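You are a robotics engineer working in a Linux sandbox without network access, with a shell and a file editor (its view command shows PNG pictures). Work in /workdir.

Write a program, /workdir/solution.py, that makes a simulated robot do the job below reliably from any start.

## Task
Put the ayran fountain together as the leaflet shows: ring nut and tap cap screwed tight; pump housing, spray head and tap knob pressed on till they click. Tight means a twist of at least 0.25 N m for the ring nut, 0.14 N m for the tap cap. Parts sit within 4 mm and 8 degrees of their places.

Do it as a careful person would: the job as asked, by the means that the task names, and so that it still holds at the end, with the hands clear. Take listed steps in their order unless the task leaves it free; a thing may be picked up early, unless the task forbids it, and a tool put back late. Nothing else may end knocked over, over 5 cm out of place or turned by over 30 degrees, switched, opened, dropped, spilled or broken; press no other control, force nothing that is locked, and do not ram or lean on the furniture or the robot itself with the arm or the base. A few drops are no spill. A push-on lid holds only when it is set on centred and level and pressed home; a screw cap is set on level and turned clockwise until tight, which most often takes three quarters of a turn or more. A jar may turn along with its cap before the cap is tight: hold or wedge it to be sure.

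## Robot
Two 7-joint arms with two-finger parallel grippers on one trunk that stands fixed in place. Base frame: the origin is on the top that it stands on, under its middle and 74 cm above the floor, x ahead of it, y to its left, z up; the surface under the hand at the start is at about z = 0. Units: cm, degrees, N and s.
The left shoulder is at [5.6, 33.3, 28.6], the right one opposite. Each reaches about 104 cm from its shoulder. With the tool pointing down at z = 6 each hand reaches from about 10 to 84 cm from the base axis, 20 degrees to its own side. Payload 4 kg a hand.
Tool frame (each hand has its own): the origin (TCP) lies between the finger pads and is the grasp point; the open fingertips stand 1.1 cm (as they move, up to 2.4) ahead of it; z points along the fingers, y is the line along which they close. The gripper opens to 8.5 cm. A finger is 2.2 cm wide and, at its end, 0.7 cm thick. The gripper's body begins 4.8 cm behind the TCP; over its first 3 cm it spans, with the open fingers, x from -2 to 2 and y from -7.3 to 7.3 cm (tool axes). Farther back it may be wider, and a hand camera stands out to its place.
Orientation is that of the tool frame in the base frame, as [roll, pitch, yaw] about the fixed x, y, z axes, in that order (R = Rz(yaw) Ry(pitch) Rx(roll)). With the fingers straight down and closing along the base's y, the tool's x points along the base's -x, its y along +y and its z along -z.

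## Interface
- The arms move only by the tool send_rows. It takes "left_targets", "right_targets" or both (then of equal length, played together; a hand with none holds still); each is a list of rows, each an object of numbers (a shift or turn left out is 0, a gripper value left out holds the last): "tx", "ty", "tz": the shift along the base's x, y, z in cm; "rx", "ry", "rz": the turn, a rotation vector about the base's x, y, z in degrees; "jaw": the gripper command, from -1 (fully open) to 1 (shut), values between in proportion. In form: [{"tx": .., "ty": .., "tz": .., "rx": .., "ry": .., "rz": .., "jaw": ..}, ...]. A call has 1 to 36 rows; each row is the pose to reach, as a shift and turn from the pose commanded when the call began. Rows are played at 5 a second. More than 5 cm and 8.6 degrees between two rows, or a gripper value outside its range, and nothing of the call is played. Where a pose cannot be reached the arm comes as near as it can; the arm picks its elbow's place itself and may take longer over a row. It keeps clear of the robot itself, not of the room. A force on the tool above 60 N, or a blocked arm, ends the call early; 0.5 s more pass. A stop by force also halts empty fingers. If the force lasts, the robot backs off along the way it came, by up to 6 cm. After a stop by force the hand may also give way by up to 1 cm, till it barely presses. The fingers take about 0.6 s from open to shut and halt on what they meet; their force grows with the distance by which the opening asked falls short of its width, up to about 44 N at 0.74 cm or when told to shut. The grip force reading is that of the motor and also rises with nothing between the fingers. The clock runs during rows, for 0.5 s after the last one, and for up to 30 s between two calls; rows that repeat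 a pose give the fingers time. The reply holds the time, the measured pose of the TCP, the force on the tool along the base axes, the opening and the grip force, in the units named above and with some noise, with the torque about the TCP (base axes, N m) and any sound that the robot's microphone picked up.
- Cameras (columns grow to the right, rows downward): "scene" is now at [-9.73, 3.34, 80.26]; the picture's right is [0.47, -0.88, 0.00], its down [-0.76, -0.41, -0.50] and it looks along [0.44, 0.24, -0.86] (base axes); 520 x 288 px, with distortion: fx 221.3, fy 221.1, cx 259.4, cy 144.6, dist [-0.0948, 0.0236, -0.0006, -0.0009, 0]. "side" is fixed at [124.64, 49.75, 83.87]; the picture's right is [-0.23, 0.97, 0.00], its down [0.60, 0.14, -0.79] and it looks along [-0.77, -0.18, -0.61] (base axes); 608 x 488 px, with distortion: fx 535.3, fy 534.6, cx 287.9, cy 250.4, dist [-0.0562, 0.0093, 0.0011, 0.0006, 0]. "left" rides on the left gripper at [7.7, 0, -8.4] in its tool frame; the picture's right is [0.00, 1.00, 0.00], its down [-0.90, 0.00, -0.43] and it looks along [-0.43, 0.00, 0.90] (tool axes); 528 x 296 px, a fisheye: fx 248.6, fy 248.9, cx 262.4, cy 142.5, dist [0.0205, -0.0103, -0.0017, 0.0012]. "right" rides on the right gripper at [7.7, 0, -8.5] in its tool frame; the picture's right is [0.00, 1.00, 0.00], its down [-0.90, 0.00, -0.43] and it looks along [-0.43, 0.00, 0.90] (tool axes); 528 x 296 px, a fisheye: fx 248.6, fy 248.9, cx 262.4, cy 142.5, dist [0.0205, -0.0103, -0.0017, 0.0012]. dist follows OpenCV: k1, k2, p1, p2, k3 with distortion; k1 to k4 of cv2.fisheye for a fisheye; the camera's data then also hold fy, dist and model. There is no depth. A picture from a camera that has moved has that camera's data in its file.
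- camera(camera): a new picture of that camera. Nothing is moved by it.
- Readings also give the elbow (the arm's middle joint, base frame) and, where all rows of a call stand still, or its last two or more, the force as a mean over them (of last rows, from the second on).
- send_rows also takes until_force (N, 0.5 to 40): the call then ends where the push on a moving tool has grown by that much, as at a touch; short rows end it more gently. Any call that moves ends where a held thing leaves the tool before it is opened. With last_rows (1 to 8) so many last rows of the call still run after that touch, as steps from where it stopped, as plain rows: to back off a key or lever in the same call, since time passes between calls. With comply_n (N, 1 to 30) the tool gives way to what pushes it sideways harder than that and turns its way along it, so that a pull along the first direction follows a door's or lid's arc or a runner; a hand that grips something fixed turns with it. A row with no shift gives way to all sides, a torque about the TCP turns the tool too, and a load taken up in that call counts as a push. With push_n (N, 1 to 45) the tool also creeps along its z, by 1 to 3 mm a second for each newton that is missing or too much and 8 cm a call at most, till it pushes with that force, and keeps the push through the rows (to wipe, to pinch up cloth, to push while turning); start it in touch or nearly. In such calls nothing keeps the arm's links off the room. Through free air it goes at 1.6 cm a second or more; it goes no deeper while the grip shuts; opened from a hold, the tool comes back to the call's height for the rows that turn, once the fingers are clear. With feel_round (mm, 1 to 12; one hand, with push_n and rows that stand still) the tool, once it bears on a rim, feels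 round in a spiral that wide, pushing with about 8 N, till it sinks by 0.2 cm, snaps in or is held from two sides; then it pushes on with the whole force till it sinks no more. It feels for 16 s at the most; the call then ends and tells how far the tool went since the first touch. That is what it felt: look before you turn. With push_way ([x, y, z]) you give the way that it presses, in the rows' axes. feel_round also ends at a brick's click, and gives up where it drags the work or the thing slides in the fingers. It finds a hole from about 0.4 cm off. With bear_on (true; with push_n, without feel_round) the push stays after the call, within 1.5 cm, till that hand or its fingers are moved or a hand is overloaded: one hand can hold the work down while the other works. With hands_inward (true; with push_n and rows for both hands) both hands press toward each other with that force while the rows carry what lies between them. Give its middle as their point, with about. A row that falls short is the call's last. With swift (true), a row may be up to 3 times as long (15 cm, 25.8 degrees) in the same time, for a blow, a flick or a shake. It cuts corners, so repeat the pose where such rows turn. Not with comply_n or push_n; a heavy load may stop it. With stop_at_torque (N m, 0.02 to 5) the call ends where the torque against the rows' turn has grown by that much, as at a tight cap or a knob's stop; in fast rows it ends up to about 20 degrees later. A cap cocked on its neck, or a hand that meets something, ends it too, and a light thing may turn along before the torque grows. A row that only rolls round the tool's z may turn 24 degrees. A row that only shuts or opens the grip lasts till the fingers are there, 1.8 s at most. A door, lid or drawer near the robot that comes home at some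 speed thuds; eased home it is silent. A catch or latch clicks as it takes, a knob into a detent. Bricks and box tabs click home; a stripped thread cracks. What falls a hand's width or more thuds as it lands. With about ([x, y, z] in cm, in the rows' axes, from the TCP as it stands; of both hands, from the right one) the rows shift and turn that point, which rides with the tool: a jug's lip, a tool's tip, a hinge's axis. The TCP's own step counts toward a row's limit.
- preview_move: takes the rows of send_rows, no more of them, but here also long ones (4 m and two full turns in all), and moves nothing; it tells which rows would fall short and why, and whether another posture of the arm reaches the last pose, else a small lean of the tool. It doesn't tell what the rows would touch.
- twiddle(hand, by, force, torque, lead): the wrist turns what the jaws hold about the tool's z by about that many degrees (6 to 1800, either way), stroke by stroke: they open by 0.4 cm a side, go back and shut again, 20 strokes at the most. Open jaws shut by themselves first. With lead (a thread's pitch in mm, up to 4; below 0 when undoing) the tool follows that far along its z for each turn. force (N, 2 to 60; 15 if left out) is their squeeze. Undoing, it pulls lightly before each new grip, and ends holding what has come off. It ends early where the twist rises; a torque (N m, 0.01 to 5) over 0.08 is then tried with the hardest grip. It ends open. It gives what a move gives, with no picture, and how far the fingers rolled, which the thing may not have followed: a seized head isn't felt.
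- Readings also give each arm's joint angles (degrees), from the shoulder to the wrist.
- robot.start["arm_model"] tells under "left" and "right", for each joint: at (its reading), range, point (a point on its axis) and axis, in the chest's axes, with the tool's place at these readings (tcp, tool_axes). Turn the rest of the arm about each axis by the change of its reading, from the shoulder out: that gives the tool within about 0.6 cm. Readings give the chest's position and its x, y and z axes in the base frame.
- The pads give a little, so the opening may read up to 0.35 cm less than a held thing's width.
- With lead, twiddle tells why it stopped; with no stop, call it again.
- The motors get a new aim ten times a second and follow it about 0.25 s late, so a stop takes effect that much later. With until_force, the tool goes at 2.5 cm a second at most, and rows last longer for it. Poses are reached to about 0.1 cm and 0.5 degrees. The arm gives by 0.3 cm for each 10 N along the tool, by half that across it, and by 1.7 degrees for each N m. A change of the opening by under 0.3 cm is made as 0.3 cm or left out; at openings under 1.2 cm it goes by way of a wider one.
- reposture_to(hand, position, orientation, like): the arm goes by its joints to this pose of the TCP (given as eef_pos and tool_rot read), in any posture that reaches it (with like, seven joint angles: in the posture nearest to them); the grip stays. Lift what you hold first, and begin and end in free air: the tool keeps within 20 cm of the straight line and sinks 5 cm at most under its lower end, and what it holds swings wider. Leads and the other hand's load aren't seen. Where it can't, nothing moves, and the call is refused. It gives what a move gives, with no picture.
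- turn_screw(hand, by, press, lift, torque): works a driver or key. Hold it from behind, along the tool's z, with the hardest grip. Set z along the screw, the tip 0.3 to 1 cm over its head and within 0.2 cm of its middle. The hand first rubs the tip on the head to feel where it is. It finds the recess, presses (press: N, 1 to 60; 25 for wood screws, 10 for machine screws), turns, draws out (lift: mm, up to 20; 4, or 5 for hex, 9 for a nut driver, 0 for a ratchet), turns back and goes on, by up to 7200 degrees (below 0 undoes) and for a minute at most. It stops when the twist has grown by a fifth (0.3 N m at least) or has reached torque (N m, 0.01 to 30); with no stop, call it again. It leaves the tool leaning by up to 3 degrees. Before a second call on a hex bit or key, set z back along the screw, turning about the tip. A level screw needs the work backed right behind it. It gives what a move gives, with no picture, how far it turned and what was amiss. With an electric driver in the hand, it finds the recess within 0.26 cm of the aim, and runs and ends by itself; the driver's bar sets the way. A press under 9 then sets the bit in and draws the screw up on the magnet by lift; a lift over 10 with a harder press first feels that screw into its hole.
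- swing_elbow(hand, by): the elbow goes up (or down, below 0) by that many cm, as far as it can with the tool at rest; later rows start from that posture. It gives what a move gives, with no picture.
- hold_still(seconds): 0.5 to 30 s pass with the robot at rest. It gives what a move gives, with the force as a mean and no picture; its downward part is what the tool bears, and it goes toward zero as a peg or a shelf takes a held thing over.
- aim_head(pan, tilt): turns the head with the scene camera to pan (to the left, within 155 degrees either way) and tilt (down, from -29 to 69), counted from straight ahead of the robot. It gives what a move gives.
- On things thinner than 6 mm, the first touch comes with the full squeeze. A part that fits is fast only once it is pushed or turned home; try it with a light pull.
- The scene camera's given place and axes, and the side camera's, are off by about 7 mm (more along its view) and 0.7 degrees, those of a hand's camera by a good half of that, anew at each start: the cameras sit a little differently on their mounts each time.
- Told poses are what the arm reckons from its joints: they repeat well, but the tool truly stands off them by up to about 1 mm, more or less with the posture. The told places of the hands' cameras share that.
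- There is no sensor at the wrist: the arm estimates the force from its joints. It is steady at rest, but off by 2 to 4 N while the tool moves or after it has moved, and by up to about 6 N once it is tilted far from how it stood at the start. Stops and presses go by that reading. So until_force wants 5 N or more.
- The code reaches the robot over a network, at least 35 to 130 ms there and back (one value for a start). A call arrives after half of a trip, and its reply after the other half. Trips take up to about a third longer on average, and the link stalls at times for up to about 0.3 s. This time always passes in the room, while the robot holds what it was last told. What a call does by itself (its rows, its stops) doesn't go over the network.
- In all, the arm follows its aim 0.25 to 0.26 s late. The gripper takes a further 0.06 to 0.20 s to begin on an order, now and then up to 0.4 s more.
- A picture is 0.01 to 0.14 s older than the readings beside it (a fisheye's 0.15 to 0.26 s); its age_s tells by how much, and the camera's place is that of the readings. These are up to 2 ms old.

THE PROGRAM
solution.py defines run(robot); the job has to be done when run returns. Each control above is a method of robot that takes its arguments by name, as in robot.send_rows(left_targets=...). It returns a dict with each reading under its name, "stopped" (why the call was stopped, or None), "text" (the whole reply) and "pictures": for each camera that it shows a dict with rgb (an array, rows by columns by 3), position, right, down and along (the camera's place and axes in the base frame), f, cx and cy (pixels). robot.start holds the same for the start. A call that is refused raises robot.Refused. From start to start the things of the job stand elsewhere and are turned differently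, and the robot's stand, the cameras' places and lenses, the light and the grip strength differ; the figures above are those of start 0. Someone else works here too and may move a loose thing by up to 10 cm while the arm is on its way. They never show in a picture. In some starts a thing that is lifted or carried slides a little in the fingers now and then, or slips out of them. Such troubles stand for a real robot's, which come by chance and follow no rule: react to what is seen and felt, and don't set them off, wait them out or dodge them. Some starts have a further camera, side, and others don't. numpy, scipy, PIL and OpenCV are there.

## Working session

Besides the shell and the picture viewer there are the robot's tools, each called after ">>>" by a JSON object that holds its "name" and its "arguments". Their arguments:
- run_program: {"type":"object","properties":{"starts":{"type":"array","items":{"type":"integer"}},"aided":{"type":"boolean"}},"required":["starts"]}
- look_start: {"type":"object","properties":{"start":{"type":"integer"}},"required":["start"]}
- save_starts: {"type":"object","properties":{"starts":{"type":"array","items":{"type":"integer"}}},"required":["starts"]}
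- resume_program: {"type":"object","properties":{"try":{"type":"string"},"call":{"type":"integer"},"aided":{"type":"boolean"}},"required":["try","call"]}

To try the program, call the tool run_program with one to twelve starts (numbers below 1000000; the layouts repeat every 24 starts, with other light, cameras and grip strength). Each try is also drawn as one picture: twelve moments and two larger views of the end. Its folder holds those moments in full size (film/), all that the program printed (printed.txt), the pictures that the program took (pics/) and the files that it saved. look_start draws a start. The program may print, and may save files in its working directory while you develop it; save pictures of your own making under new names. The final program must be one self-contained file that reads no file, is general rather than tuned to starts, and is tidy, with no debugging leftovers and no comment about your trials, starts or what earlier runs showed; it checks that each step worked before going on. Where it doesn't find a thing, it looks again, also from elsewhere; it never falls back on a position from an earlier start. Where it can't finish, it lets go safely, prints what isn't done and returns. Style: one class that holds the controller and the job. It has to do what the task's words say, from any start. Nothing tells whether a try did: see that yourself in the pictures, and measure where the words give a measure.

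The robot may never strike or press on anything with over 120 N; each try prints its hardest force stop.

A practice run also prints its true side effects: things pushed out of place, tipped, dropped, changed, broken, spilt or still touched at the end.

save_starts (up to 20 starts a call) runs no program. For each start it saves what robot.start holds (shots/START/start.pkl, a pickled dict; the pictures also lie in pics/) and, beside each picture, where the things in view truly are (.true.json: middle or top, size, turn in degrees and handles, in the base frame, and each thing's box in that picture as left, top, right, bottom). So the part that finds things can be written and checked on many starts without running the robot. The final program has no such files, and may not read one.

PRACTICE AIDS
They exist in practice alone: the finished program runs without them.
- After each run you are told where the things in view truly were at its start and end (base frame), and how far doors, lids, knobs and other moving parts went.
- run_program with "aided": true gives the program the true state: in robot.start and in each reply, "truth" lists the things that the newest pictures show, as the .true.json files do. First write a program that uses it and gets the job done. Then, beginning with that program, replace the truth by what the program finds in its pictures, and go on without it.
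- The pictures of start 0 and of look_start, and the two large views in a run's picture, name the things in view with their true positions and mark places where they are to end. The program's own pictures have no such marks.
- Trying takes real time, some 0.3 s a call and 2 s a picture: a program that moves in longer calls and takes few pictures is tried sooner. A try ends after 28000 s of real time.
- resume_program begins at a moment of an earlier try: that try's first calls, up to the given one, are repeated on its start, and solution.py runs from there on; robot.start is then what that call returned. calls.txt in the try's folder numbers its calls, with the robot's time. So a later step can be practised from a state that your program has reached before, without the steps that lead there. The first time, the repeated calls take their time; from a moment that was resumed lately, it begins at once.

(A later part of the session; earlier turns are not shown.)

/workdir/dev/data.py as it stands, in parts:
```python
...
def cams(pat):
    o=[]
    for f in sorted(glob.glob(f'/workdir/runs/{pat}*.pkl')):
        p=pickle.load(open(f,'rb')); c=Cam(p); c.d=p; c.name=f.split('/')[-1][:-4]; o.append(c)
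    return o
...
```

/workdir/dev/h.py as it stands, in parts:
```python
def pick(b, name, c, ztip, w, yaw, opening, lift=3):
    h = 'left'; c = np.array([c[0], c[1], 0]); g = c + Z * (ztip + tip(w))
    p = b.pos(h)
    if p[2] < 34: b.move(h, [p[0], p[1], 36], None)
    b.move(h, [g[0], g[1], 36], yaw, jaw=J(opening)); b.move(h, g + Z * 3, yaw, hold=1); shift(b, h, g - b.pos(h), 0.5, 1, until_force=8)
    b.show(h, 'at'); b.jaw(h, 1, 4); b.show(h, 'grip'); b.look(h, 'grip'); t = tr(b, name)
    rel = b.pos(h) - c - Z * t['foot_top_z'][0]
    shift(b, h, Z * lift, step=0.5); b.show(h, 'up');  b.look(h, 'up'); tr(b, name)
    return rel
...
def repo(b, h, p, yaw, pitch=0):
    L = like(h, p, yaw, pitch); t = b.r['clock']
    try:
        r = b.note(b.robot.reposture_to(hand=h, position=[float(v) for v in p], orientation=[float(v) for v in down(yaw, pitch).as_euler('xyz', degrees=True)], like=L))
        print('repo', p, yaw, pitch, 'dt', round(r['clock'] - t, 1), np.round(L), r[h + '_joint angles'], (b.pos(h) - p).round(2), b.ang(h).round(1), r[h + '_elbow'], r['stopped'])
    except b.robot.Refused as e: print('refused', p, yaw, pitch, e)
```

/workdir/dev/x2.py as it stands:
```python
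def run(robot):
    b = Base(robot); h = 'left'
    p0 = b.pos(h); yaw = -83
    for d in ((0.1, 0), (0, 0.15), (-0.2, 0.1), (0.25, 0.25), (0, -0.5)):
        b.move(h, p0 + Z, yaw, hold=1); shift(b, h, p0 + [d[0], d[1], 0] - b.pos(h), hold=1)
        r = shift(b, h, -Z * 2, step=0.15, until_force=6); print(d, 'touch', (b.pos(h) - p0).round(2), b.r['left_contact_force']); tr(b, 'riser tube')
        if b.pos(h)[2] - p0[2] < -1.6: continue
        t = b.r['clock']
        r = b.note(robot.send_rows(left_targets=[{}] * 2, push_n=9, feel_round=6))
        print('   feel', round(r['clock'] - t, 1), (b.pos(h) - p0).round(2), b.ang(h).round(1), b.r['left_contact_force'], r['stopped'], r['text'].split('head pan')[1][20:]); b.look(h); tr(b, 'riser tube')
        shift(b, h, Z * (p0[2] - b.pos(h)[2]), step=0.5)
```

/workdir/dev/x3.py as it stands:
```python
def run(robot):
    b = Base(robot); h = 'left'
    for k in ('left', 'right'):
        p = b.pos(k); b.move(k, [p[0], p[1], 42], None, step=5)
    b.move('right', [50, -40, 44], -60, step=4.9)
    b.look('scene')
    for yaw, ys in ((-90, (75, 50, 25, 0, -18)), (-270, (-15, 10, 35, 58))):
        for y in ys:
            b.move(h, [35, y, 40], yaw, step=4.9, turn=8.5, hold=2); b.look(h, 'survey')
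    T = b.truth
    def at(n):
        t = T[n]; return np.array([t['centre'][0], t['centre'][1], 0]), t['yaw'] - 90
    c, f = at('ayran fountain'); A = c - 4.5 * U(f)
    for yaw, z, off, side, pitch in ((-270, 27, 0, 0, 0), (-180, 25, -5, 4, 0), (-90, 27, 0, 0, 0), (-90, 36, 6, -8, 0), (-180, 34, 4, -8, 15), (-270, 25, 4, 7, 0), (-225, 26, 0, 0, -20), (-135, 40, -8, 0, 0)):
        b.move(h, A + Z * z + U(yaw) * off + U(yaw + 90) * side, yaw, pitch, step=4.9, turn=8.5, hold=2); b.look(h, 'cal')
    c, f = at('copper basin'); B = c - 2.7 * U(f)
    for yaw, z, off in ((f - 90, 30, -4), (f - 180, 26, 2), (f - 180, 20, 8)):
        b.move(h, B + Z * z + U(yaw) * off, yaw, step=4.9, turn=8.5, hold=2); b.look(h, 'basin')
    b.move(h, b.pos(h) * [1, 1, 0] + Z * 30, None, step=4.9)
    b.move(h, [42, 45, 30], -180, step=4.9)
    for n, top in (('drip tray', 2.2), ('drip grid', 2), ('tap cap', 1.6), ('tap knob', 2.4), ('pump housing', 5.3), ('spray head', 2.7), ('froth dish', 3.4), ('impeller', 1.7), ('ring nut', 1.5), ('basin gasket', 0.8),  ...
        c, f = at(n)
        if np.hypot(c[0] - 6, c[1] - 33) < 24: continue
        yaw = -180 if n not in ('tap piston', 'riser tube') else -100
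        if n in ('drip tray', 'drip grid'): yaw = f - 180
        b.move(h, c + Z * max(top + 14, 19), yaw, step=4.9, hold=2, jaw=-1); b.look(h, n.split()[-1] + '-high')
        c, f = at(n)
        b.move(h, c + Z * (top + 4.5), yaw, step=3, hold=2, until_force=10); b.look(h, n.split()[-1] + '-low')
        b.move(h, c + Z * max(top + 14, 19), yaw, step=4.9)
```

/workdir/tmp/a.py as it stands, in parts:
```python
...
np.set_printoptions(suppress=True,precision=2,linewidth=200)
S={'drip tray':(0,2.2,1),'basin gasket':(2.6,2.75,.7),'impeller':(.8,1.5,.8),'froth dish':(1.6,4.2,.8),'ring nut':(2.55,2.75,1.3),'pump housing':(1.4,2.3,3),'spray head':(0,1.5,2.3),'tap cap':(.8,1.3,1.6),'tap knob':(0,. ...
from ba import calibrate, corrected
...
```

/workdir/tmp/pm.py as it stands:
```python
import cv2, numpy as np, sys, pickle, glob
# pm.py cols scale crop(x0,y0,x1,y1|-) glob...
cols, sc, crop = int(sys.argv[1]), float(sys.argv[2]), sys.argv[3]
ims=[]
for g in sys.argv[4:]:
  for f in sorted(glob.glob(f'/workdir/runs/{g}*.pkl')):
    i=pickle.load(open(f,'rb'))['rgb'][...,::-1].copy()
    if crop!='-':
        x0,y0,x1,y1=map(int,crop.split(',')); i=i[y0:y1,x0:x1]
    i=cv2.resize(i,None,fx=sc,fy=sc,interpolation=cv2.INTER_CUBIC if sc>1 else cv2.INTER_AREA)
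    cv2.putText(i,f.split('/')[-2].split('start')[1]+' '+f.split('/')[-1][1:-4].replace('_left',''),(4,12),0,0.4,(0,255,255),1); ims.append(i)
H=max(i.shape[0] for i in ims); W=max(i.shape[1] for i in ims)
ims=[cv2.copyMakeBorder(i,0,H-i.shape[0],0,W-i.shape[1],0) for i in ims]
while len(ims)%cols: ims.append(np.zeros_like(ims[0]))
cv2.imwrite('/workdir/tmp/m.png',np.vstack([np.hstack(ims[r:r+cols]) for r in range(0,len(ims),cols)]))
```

View /workdir/tmp/m0.png

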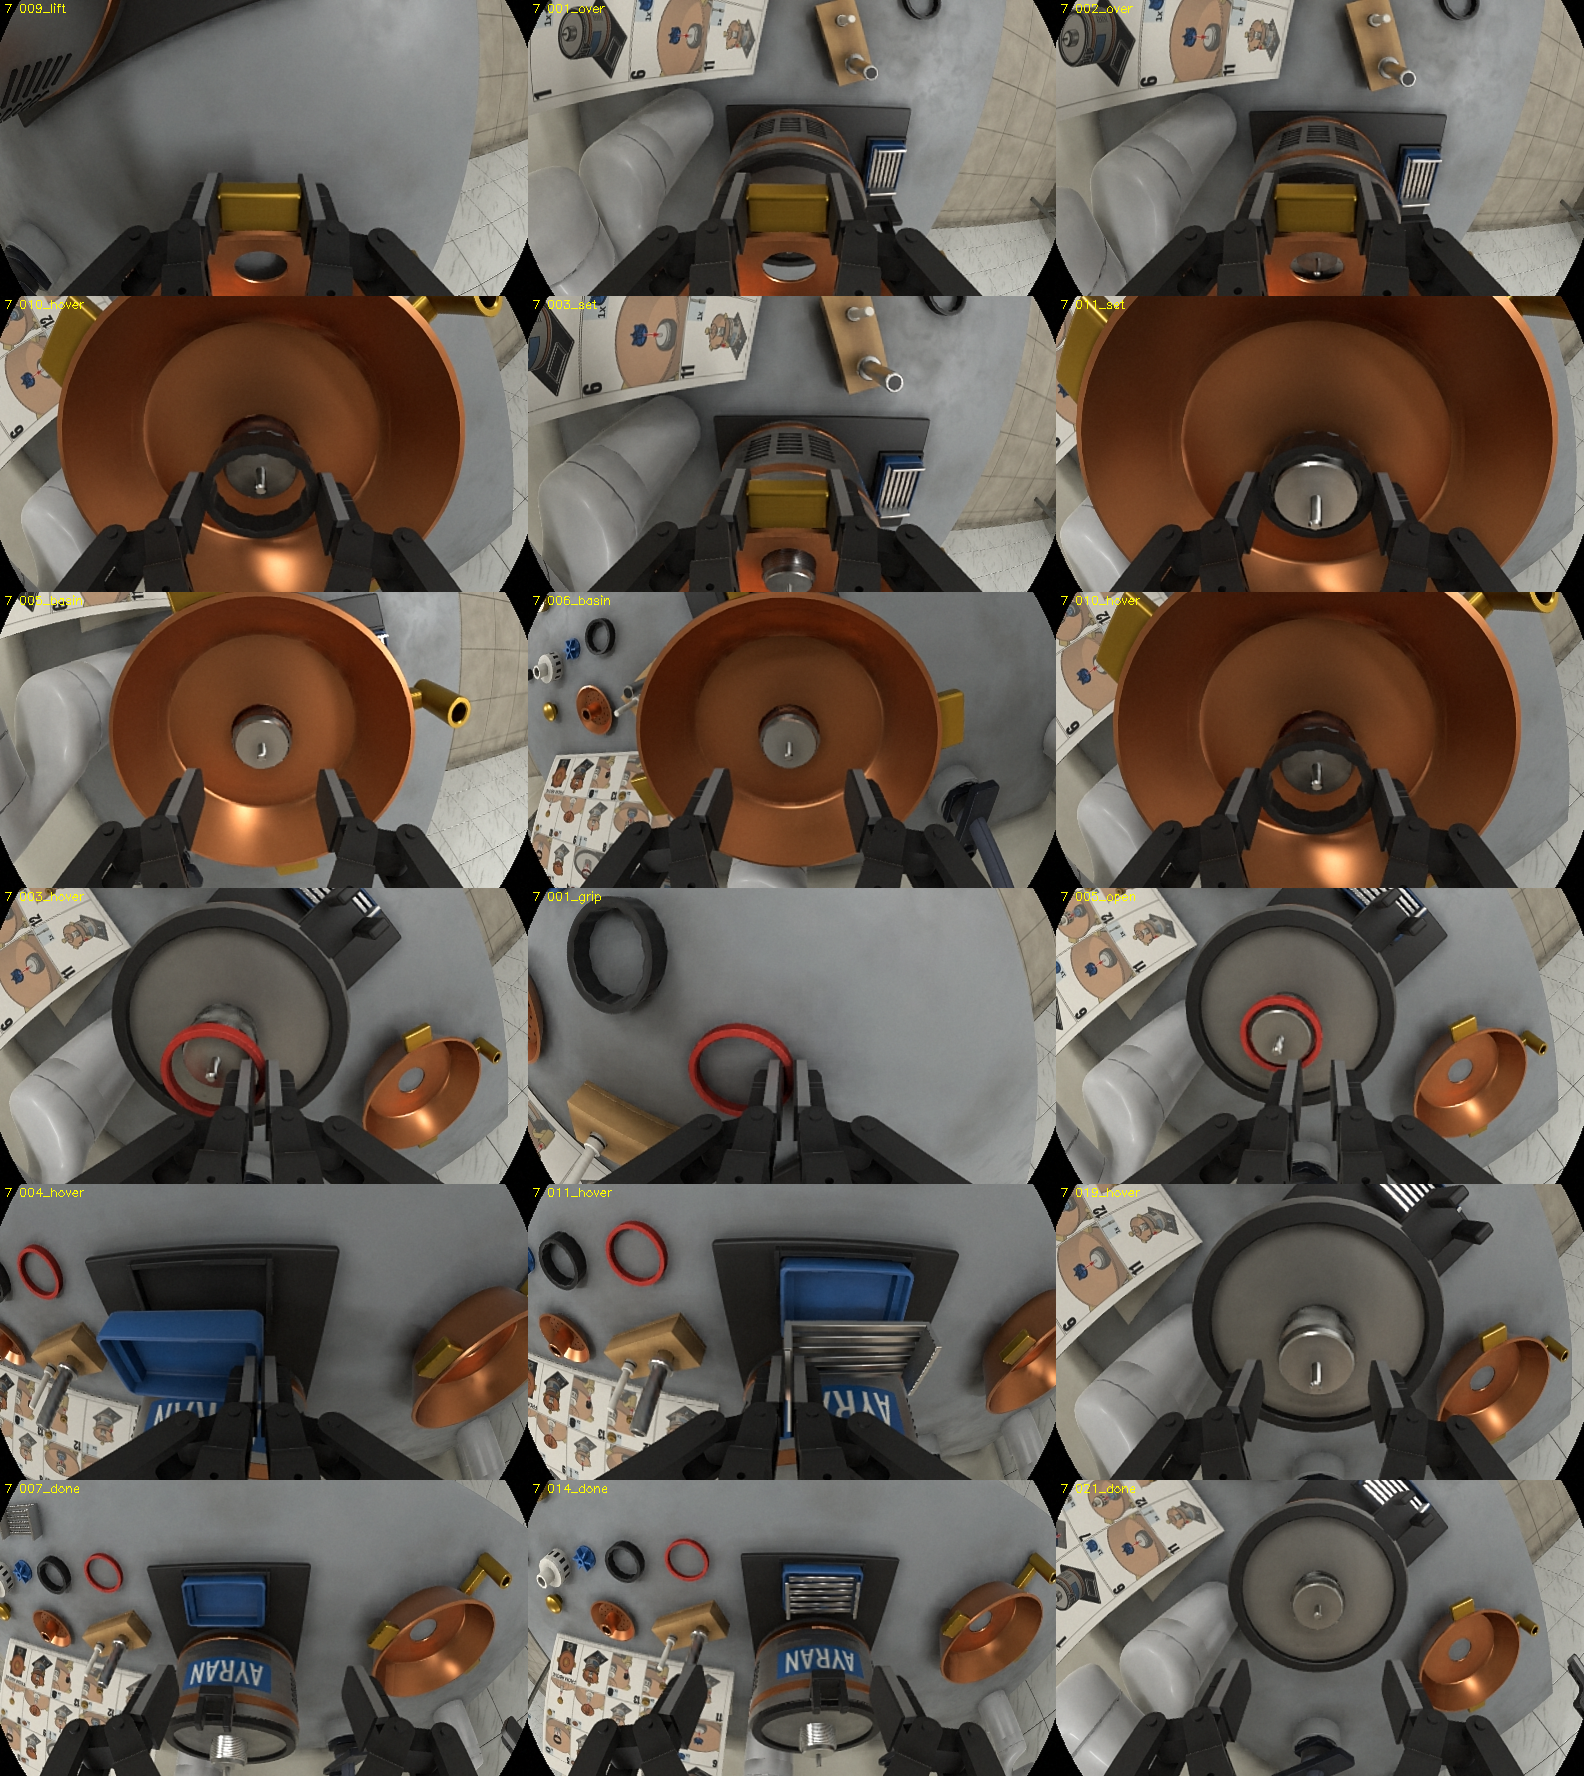

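```bash
cd /workdir; python - <<'E'
import cv2, numpy as np, glob
fs=[f for f in (f'shots/{i}/pics/000_side.png' for i in range(24)) if glob.glob(f)]
print(fs)
ims=[cv2.imread(f) for f in fs[:6]]
ims=[cv2.resize(i,(608,488)) for i in ims]
cv2.imwrite('tmp/m.png',np.vstack([np.hstack(ims[:3]),np.hstack(ims[3:6])]))
E
python tmp/pm.py 3 1 - '018_start102/p*survey' >/dev/null; cp tmp/m.png tmp/m1.png
python - <<'E'
import cv2, numpy as np, glob
fs=[f for f in (f'/workdir/shots/{i}/pics/000_side.png' for i in range(24)) if glob.glob(f)]
ims=[cv2.resize(cv2.imread(f),(608,488)) for f in fs[:6]]
cv2.imwrite('/workdir/tmp/m.png',np.vstack([np.hstack(ims[:3]),np.hstack(ims[3:6])]))
E
```

```text
['shots/0/pics/000_side.png', 'shots/1/pics/000_side.png', 'shots/2/pics/000_side.png', 'shots/3/pics/000_side.png', 'shots/4/pics/000_side.png', 'shots/5/pics/000_side.png', 'shots/6/pics/000_side.png', 'shots/7/pics/000_side.png', 'shots/8/pics/000_side.png', 'shots/9/pics/000_side.png', 'shots/10/pics/000_side.png', 'shots/11/pics/000_side.png', 'shots/12/pics/000_side.png', 'shots/13/pics/000_side.png', 'shots/14/pics/000_side.png', 'shots/15/pics/000_side.png', 'shots/16/pics/000_side.png', 'shots/17/pics/000_side.png', 'shots/18/pics/000_side.png', 'shots/19/pics/000_side.png', 'shots/20/pics/000_side.png', 'shots/21/pics/000_side.png', 'shots/22/pics/000_side.png', 'shots/23/pics/000_side.png']
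```

View /workdir/tmp/m.png

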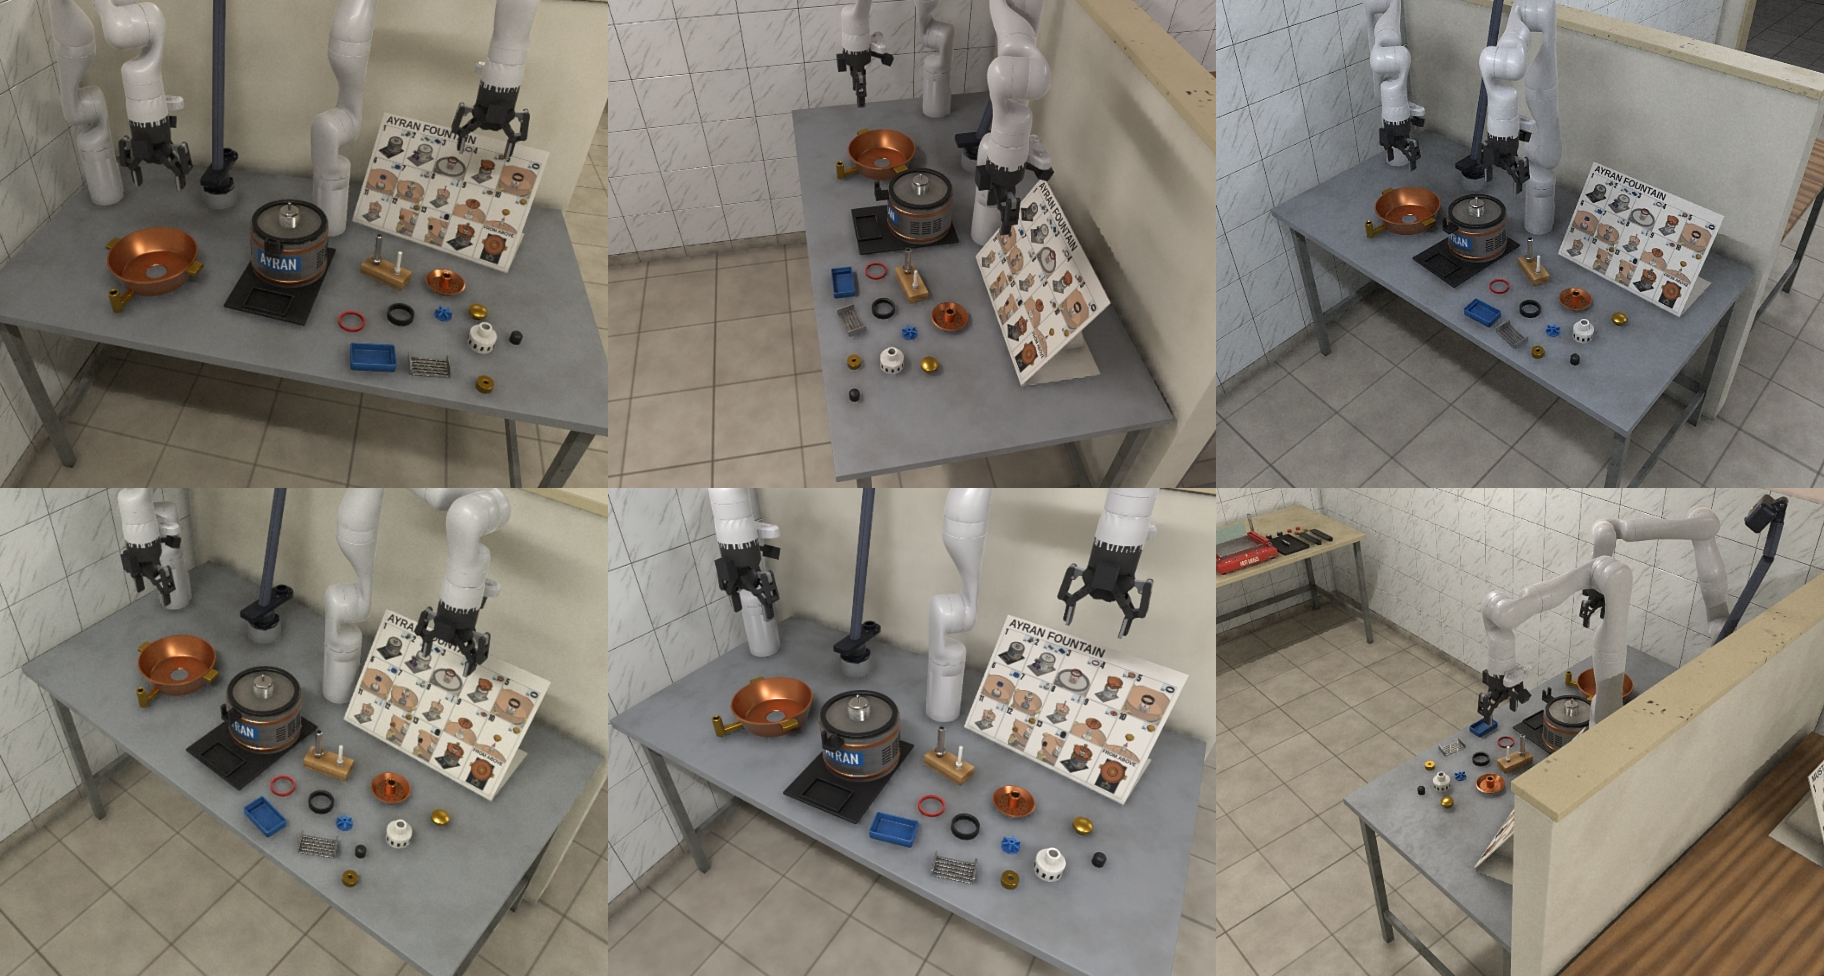

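View /workdir/tmp/m1.png

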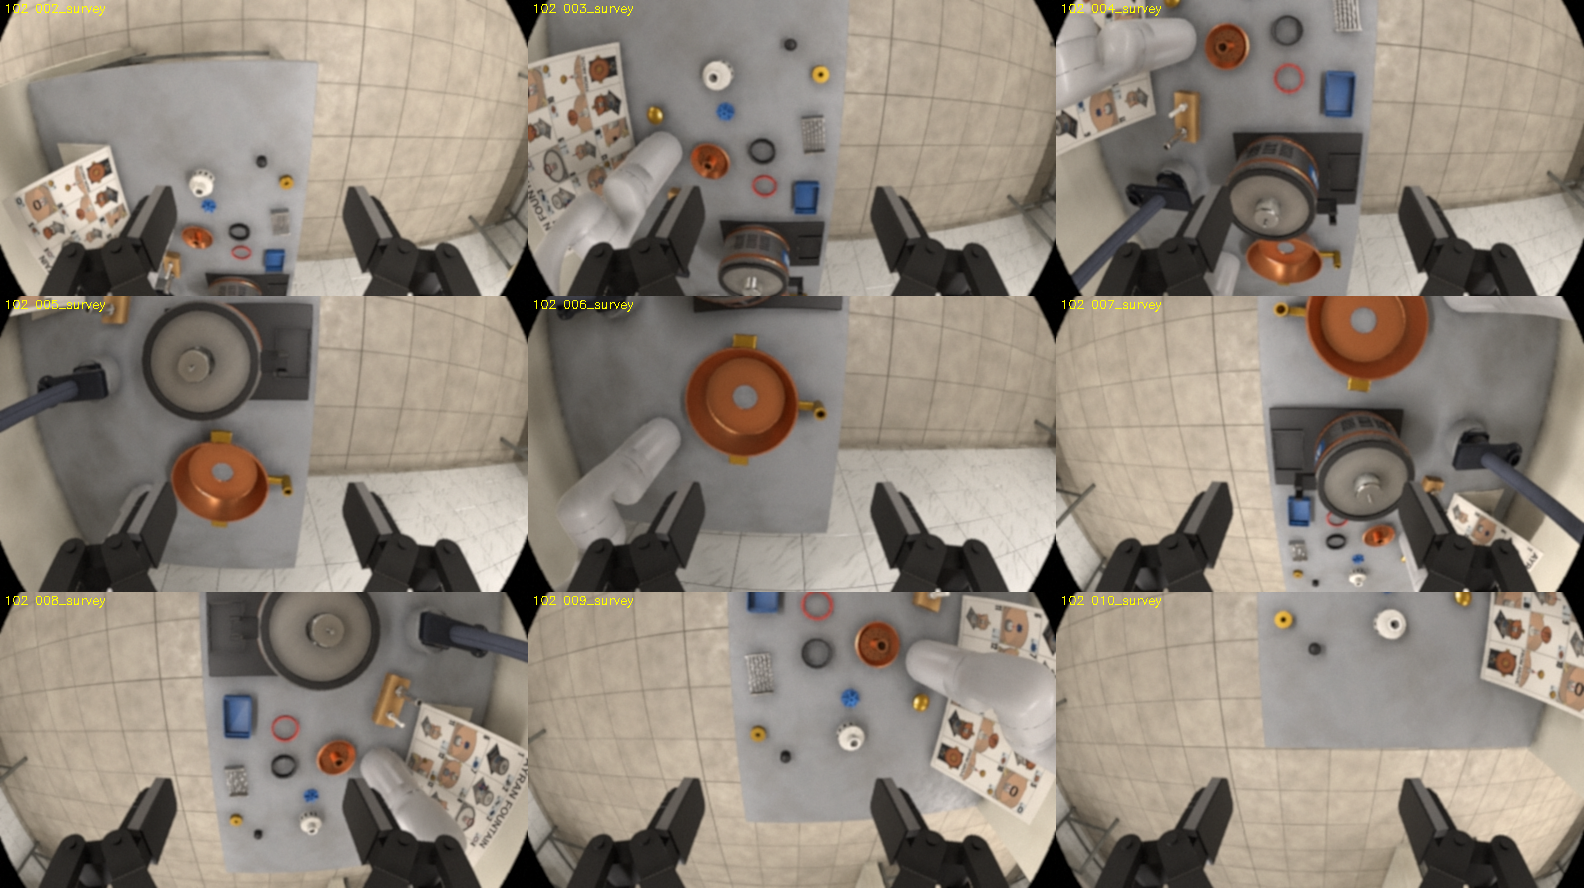

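```bash
mkdir -p /workdir/src; cd /workdir/src; cat > a_head.py <<'E'
"""Puts the ayran fountain together, guided by the camera on the left hand.

Lengths are in cm, angles in degrees. A pose is a 4 x 4 matrix. A thing's own frame has its origin
in the middle of its foot, z up and x the way it faces. A hand's frame has its origin at the TCP,
z up along the arm and its camera towards -x. A stance is a hand's [x, y, z, yaw, pitch].
"""
from collections import namedtuple
from types import SimpleNamespace

import cv2
import numpy as np
from scipy.optimize import least_squares
from scipy.spatial.transform import Rotation

UP = np.array([0.0, 0.0, 1.0])
TOOL = np.diag([-1.0, 1.0, -1.0])  # the robot's tool axes in a hand's frame

# Shapes are made of upright solids. "edges" names the lines that a picture shows of a solid:
# t the edges of its top, c its contour.
Solid = namedtuple('Solid', 'z0 z1 r0 r1 wall x y half_x half_y edges')


def drum(z0, z1, r0, r1=None, wall=0.0, at=(0.0, 0.0), edges='tc'):
    return Solid(z0, z1, r0, r0 if r1 is None else r1, wall, *at, 0.0, 0.0, edges)


def box(z0, z1, size, wall=0.0, at=(0.0, 0.0), edges='t'):
    return Solid(z0, z1, 0.0, 0.0, wall, *at, size[0] / 2, size[1] / 2, edges)


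TAP, TRAY_SEAT, BLOCK_HOLE = 14.8, 14.8, 2.8
SHAPES = {
    'fountain': [box(0, 1.2, (28, 19), at=(4.5, 0)), drum(1.2, 13.5, 8.9, edges=''),
                 drum(13.5, 14.3, 8.55, wall=1.18, edges='t'), drum(13.5, 16.6, 2.3, edges=''),
                 drum(16.6, 16.85, 2.3, 2.08, edges='t'), drum(16.85, 18.7, 0.3, edges='t'),
                 box(1.2, 2.0, (6.6, 10), wall=0.4, at=(TRAY_SEAT, 0)),
                 box(11.5, 13, (3.8, 3), at=(10.5, 0), edges=''),
                 *[box(13, 16.55, (1.3, 0.55), at=(11.75, y)) for y in (-1.22, 1.22)]],
    'block': [box(0, 2.7, (5, 11))],
    'tray': [box(0, 0.3, (5.6, 9), edges=''), box(0, 2.2, (5.6, 9), wall=0.3)],
    'grid': [*[box(0, 2, (4.4, 0.4), at=(0, y)) for y in (-3.87, 3.87)],
             *[box(0, 0.4, (0.4, 7.3), at=(x, 0)) for x in np.linspace(-2.05, 2.05, 6)]],
    'gasket': [drum(0, 0.8, 2.9, wall=0.45)],
    'basin': [drum(0, 0.3, 7.5, wall=5.07, edges='t'), drum(0, 6, 7.7, 10.6, wall=0.4, edges='t'),
              drum(0, 5.75, 1.2, wall=0.45, at=(TAP, 0)), box(0.5, 2, (5.5, 1.4), at=(11, 0), edges=''),
              *[box(4, 5, (4, 2.4), at=(0, y)) for y in (-11.6, 11.6)]],
    'nut': [drum(0, 1.5, 2.92, wall=0.54)],
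    'impeller': [drum(0, 0.3, 1.9), drum(0.3, 1.7, 0.7, wall=0.35, edges='t')],
    'housing': [drum(0, 3.0, 2.7), drum(3.0, 5.25, 1.25, wall=0.4)],
    'riser': [drum(0, 10.5, 0.8, wall=0.2), drum(3.6, 4.0, 1.3)],
    'dish': [drum(0, 0.3, 3.3, edges=''), drum(0, 1.4, 3.4, 4.6, wall=0.3), drum(0.3, 3.4, 1.3, wall=0.45)],
    'head': [drum(0, 1.2, 1.2, edges='c'), drum(1.2, 1.95, 2.0, edges='c'), drum(1.95, 2.7, 2.0, 0.8, edges='c')],
    'piston': [drum(0, 3.2, 0.7), drum(3.2, 8.2, 0.4)],
    'cap': [drum(0, 1.6, 1.6, wall=1.12)],
    'knob': [drum(0, 1.55, 1.2, edges='c'), drum(1.55, 2.1, 1.2, 0.9, edges='c'), drum(2.1, 2.4, 0.9, 0.3, edges='c')],
}


def heading(angle):
    angle = np.radians(angle)
    return np.stack([np.cos(angle), np.sin(angle), 0 * angle], -1)


def pose(position=(0, 0, 0), yaw=0.0, pitch=0.0, roll=0.0):
    result = np.eye(4)
    result[:3, :3] = Rotation.from_euler('ZYX', [yaw, pitch, roll], degrees=True).as_matrix()
    result[:3, 3] = position
    return result


def angles(frame):
    return Rotation.from_matrix(frame[:3, :3]).as_euler('ZYX', degrees=True)


def into_base(frame, points):
    return np.asarray(points) @ frame[:3, :3].T + frame[:3, 3]


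def into_frame(frame, points):
    return (np.asarray(points) - frame[:3, 3]) @ frame[:3, :3]


def tip_reach(width):
    """How far the fingertips stand ahead of the TCP at this opening."""
    return np.sqrt(5.75 ** 2 - (width / 2 - 0.565) ** 2) - 3.3


def hand_spheres(width):
    """Rows of [x, y, z, radius] that cover a hand at this opening."""
    tip, pad = -tip_reach(width), width / 2
    finger = [(x, pad + 0.35, tip + z, 0.38) for x in (-0.75, 0, 0.75) for z in (0.38, 1.0, 1.6, 2.2)]
    finger += [(x, pad + y, tip + z, r) for x in (-0.6, 0.6) for y, z, r in ((0.6, 3.1, 0.65), (1.0, 4.0, 0.9))]
    finger += [(x, y, z, r) for x in (-0.7, 0.7)
               for y, z, r in ((pad + 1.9, tip + 5.3, 1.3), (pad / 2 + 3.6, tip / 2 + 6.4, 1.4), (5.4, 8.2, 1.5))]
    body = [(0, y, 7.2, 2.4) for y in (-2, 2)] + [(0, 0, 11.5, 4.2), (-8.3, 0, 9.7, 2), (-6, 0, 13, 2.5), (3.5, 0, 10.3, 2.4)]
    body += [(0, 0, z, 4.8) for z in (15, 19, 23, 27, 31)]
    return np.array(finger + [(x, -y, z, r) for x, y, z, r in finger] + body)


def gap(solids, points):
    """Distance from points, in a shape's own frame, to that shape; below 0 inside it."""
    nearest = np.full(points.shape[:-1], np.inf)
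    for s in solids:
        x, y, z = abs(points[..., 0] - s.x) - s.half_x, abs(points[..., 1] - s.y) - s.half_y, points[..., 2]
        side = np.hypot(np.maximum(x, 0), np.maximum(y, 0)) + np.minimum(np.maximum(x, y), 0)
        side -= np.interp(z, (s.z0, s.z1), (s.r0, s.r1))
        if s.wall:
            side = np.maximum(side, -side - s.wall)
        over = np.maximum(s.z0 - z, z - s.z1)
        nearest = np.minimum(nearest, np.hypot(np.maximum(side, 0), np.maximum(over, 0)) + np.minimum(np.maximum(side, over), 0))
    return nearest


def line(start, end, spacing):
    """Rows of [point, tangent] along a straight edge."""
    step = np.subtract(end, start)
    length = np.linalg.norm(step)
    count = max(int(length / spacing), 1)
    return np.c_[start + np.outer((np.arange(count) + 0.5) / count, step), np.tile(step / length, (count, 1))]


def rim(s, z, inset, spacing):
    """Rows of [point, tangent] round a solid at a height, that far inside its skin."""
    if s.half_x:
        corners = [s.x, s.y, z] + np.array([(1, 1, 0), (-1, 1, 0), (-1, -1, 0), (1, -1, 0)]) * [s.half_x - inset, s.half_y - inset, 0]
        return np.vstack([line(corners[i - 1], corners[i], spacing) for i in range(4)])
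    radius = np.interp(z, (s.z0, s.z1), (s.r0, s.r1)) - inset
    turn = np.linspace(0, 360, int(np.clip(2 * np.pi * radius / spacing, 12, 72)), endpoint=False)
    return np.c_[[s.x, s.y, z] + radius * heading(turn), heading(turn + 90)]


def outline(solids, eye, spacing):
    """Rows of [point, tangent] along the edges that an eye sees of a shape, in its own frame."""
    creases, contours = [np.empty((0, 6))], [np.empty((0, 6))]
    for s in solids:
        insets = (0, s.wall) if s.wall else (0,)
        if 't' in s.edges:
            creases += [rim(s, s.z1, inset, spacing) for inset in insets]
        if 'c' not in s.edges:
            continue
        contours += [rim(s, z, inset, spacing) for z in (s.z0, s.z1)[:2 - ('t' in s.edges)] for inset in insets]
        away = eye[:2] - (s.x, s.y)
        grazing = (s.r0 - (s.r0 - s.r1) / (s.z1 - s.z0) * (eye[2] - s.z0)) / (np.linalg.norm(away) + 1e-6)
        if abs(grazing) < 1 and not s.half_x:
            sides = heading(np.degrees(np.arctan2(away[1], away[0]) + np.arccos(grazing) * np.array([-1, 1])))
            contours += [line([s.x, s.y, s.z0] + s.r0 * side, [s.x, s.y, s.z1] + s.r1 * side, 1.5 * spacing) for side in sides]
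    creases, contours = np.vstack(creases), np.vstack(contours)
    contours = contours[unhidden(solids, contours[:, :3], 2 * contours[:, :3] - eye)]
    edges = np.vstack([creases, contours])
    return edges[unhidden(solids, edges[:, :3], eye)]


def unhidden(solids, points, eye):
    """Whether the sight from each point to the eye is free of a shape."""
    rays = eye - points
    rays = rays / np.linalg.norm(rays, axis=-1, keepdims=True)
    steps = np.linspace(0.25, 4.5, 36) ** 2
    return gap(solids, points[:, None] + rays[:, None] * steps[:, None]).min(-1) > -0.012


def sample(image, pixels):
    pixels = pixels.astype(np.float32)
    return cv2.remap(image, pixels[..., 0], pixels[..., 1], cv2.INTER_LINEAR)


def ramp(value, zero, one):
    return np.clip((value - zero) / (one - zero), 0, 1)

E
cat > c_vision.py <<'E'
    # ------------------------------------------------------------------ pictures

    def view_of(self, picture, hand, width):
        view = SimpleNamespace(hand=hand, camera=np.eye(4), lens=picture['dist'],
                               focal=np.array([picture['f'], picture['fy']]), middle=np.array([picture['cx'], picture['cy']]))
        view.camera[:3] = np.transpose([picture['right'], picture['down'], picture['along'], picture['position']])
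        view.light = np.log(cv2.GaussianBlur(picture['rgb'].astype(np.float32), (0, 0), 0.6) + 12)
        dx, dy = (cv2.Sobel(view.light, cv2.CV_32F, *order, scale=1 / 8) for order in ((1, 0), (0, 1)))
        view.slopes = np.dstack([(dx * dx).mean(2), (dx * dy).mean(2), (dy * dy).mean(2)])
        rows, columns = np.indices(view.light.shape[:2])
        view.free = (np.hypot(columns - view.middle[0], rows - view.middle[1]) < 255).astype(np.float32)
        view.free[[0, 1, -2, -1]] = 0
        spheres = hand_spheres(width)
        spheres = spheres[spheres[:, 2] < 6]
        centres = into_base(hand, spheres[:, :3])
        sizes = view.focal[0] * spheres[:, 3] / np.linalg.norm(centres - self.eye(view), axis=1)
        for pixel, size in zip(self.project(view, centres), sizes):
            cv2.circle(view.free, tuple(int(p) for p in pixel), int(size) + 3, 0, -1)
        return view

    def eye(self, view):
        return (view.camera @ self.mount)[:3, 3]

    def project(self, view, points, mount=None):
        """The fisheye picture's pixels of points in the base frame."""
        seen = into_frame(view.camera @ (self.mount if mount is None else mount), points)
        aside = np.hypot(seen[..., 0], seen[..., 1]) + 1e-9
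        angle = np.arctan2(aside, seen[..., 2])
        spread = angle * np.polyval([*view.lens[3::-1], 1], angle * angle) / aside
        return seen[..., :2] * spread[..., None] * view.focal + view.middle

    def edges_in(self, view, name, frame, solids=None):
        """A thing's edges that a view should show: points in its own frame, pixels, and normals in the picture."""
        eye = into_frame(frame, self.eye(view))
        solids = solids or SHAPES[name]
        edges = outline(solids, eye, np.linalg.norm(eye - solids[-1].z1 * UP) / 70)
        points = into_base(frame, edges[:, :3])
        pixels = self.project(view, points)
        keep = sample(view.free, pixels[None])[0] > 0.9 if len(edges) else np.zeros(0, bool)
        for other, place in self.things.items():
            if other != name and keep.any():
                keep[keep] = unhidden(SHAPES[other], into_frame(place, points[keep]), into_frame(place, self.eye(view)))
        along = self.project(view, into_base(frame, edges[:, :3] + 0.01 * edges[:, 3:])) - pixels
        normals = along[:, ::-1] * [1, -1] / (np.linalg.norm(along, axis=1, keepdims=True) + 1e-9)
        return edges[keep, :3], pixels[keep], normals[keep]

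    @staticmethod
    def contrast(view, pixels, normals):
        """How strongly the picture changes along the normals, and across them."""
        xx, xy, yy = np.moveaxis(sample(view.slopes, pixels), -1, 0)
        x, y = normals[..., 0], normals[..., 1]
        along = np.maximum(xx * x * x + 2 * xy * x * y + yy * y * y, 0)
        return np.sqrt(along), np.sqrt(np.maximum(xx + yy - along, 0))

    def nearest_edges(self, view, pixels, normals, reach):
        """For each expected edge point, how far along its normal the picture has an edge, and how clearly."""
        offsets = np.arange(-reach - 1, reach + 1.1, 0.5)
        along, across = self.contrast(view, pixels[:, None] + normals[:, None] * offsets[:, None], normals[:, None])
        before, here, after = along[:, :-2], along[:, 1:-1], along[:, 2:]
        clear = np.maximum(here - across[:, 1:-1] - 0.006, 0)
        peaks = ((here >= before) & (here > after)) * clear / (clear + 0.025)
        best = np.arange(len(pixels)), (peaks * np.exp(-0.5 * (offsets[1:-1] / reach) ** 2)).argmax(1)
        nudge = (before - after)[best] / np.minimum((before - 2 * here + after)[best], -1e-9) / 4
        return offsets[1:-1][best[1]] + np.clip(nudge, -0.5, 0.5), peaks[best]

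    def fit(self, name, views, placing, slack, reaches=(3, 2, 1.5), solids=None):
        """Lays a thing's edges on those in the views.

        placing(x, view) gives the thing's pose and the camera's mount for the unknowns x, which are expected
        to lie within slack of 0. Returns x and the share of the thing's edges that the views bear out.
        """
        x, support = np.zeros(len(slack)), 0.0
        for reach in reaches:
            matches = []
            for view in views:
                frame, mount = placing(x, view)
                points, _, normals = self.edges_in(view, name, frame, solids)
                if len(points):
                    pixels = self.project(view, into_base(frame, points), mount)
                    offsets, weights = self.nearest_edges(view, pixels, normals, reach)
                    matches.append((view, points, normals, (pixels * normals).sum(1) + offsets, weights))
            if sum(len(match[1]) for match in matches) < 12:
                return x, 0.0

            def misses(trial):
                return np.concatenate([(self.project(view, into_base(frame, points), mount) * normals).sum(1) - found
                                       for view, points, normals, found, _ in matches for frame, mount in [placing(trial, view)]])

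            weights = np.concatenate([match[-1] for match in matches])
            x = least_squares(lambda trial: np.r_[misses(trial) * weights, 0.3 * trial / slack], x,
                              loss='cauchy', f_scale=reach / 5, max_nfev=8, x_scale=slack).x
            support = np.mean(ramp(weights, 0.1, 0.4) * ramp(abs(misses(x)), 1.6, 0.8))
        return x, support

E
cat > ../dev/off.py <<'E'
import sys, glob, pickle, time, importlib
import numpy as np, cv2
np.set_printoptions(suppress=True, linewidth=160)
import os
def build(extra=()):
    parts = ['a_head', 'b_class', 'c_vision', 'd_find', 'e_motion', 'f_job']
    src = ''
    for p in parts:
        f = f'/workdir/src/{p}.py'
        if os.path.exists(f): src += open(f).read()
    return src
exec(compile(build(), 'built', 'exec'))
NAMES = {'fountain': 'ayran fountain', 'tray': 'drip tray', 'grid': 'drip grid', 'gasket': 'basin gasket', 'basin': 'copper basin', 'impeller': 'impeller', 'riser': 'riser tube', 'dish': 'froth dish', 'piston': 'tap piston', 'nut': 'ring nut', 'housing': 'pump housing', 'head': 'spray head', 'cap': 'tap cap', 'knob': 'tap knob', 'block': 'drying block'}
def true_pose(T, n):
    t = T.get(NAMES[n])
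    if t is None: return None
    f = t['yaw'] - 90 if n != 'block' else t['yaw'] - 90
    c = np.array([*t['centre'][:2], t['foot_top_z'][0]]) - heading(f) * {'fountain': 4.5, 'basin': 2.7}.get(n, 0)
    return pose(c, f)
class Fake:
    start = {}
    class Refused(Exception): pass
def job():
    return FountainJob(Fake())
def mount_of(x):
    m = np.eye(4); m[:3, :3] = Rotation.from_rotvec(x[3:6], degrees=True).as_matrix(); m[:3, 3] = x[:3]; return m
def load(j, pat):
    o = []
    for f in sorted(glob.glob(f'/workdir/runs/{pat}*.pkl')):
        p = pickle.load(open(f, 'rb'))
        if 'tcp' not in p: continue
        H = np.eye(4); H[:3, :3] = Rotation.from_euler('xyz', p['rpy'], degrees=True).as_matrix() @ TOOL; H[:3, 3] = p['tcp']
        if 'mount' in p: j.mount = p['mount']
        v = j.view_of(p, H, p['width']); v.d = p; v.rgb = p['rgb']; v.name = f.split('/')[-1][:-4]; v.run = f.split('/')[-2]; o.append(v)
    return o
def overlay(j, v, n, F, half=None, size=300, gain=1, dots=True, solids=None, centre=None, label=''):
    pts, px, nr = j.edges_in(v, n, F, solids)
    allp = j.project(v, into_base(F, outline(solids or SHAPES[n], into_frame(F, j.eye(v)), 0.3)[:, :3]))
    u = (allp.min(0) + allp.max(0)) / 2 if centre is None else j.project(v, into_base(F, centre))
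    half = half or (allp.max(0) - allp.min(0)).max() / 2 + 8
    sc = size / 2 / half; x0, y0 = u - half
    im = cv2.warpAffine(v.rgb[..., ::-1].copy(), np.array([[sc, 0, -x0 * sc], [0, sc, -y0 * sc]]), (size, size), flags=cv2.INTER_CUBIC)
    if gain != 1: im = (255 * (im / 255.) ** (1 / gain)).astype(np.uint8)
    if dots:
        for q in (px - [x0, y0]) * sc: cv2.circle(im, (int(round(q[0] * 4)), int(round(q[1] * 4))), 4, (0, 255, 0), -1, cv2.LINE_AA, 2)
    cv2.putText(im, label or v.name[1:].replace('_left', ''), (3, 11), 0, 0.38, (0, 255, 255), 1)
    return im
def save(ims, cols, f='/workdir/tmp/m.png'):
    ims = list(ims); H = max(i.shape[0] for i in ims); W = max(i.shape[1] for i in ims)
    ims = [cv2.copyMakeBorder(i, 0, H - i.shape[0], 0, W - i.shape[1], 0) for i in ims]
    while len(ims) % cols: ims.append(np.zeros_like(ims[0]))
    cv2.imwrite(f, np.vstack([np.hstack(ims[r:r + cols]) for r in range(0, len(ims), cols)]))
E
cat > b_class.py <<'E'

class FountainJob:
    """The controller and the job."""

    def __init__(self, robot):
        self.robot = robot
        self.now = robot.start    # the latest readings
        self.mount = np.eye(4)    # how the left camera sits off its told place
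        self.table = np.zeros(3)  # the table's colour, as in a view's light
        self.things = {}          # name: pose, of all that is not in the hand

E
cd /workdir; python - <<'E'
import sys; sys.path.insert(0,'dev')
from off import *
X=pickle.load(open('tmp/X.pkl','rb')); print(X)
j=job(); 
ims=[]
for s in (96,119):
    j.mount=mount_of(X[s]); V=load(j,f'018_start{s}/p*cal')
    F=true_pose(V[0].d['truth'],'fountain')
    t=time.time()
    x,sup=j.fit('fountain',V,lambda x,v:(F@pose(x[:3]*[1,1,0],x[2]),j.mount),np.array([1,1,5.]))
    print(x,sup,time.time()-t); F=F@pose(x[:3]*[1,1,0],x[2])
    ims+=[overlay(j,V[i],'fountain',F,size=560,gain=1.6) for i in (0,1,4)]
save(ims,3)
E
```

```text
{96: array([ 0.0344113 , -0.55489269,  0.22197727, -0.13297174, -0.2682049 ,  0.37996092]), 97: array([ 0.14270692,  0.22280849, -0.53881064, -0.15607391, -0.19828531,  0.07505208]), 102: array([ 0.02097874, -0.07273572, -0.20933505, -0.13251711,  0.66702689, -0.24014981]), 106: array([-0.08506008, -0.09351619, -0.12967599, -0.12179667,  0.68083465,  0.0456885 ]), 111: array([ 0.17353951,  0.42090943,  0.68980643, -0.08624393, -0.03634573, -0.20219777]), 119: array([ 0.07809671, -0.35807425,  0.29368639, -0.04578966,  0.00239986, -0.2349443 ])}
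[-0.12394754  0.01617822  0.48703995] 0.5950241499432602 0.2572908401489258
[-0.00348249  0.01297994  0.29113377] 0.6682032578888704 0.2537236213684082
```

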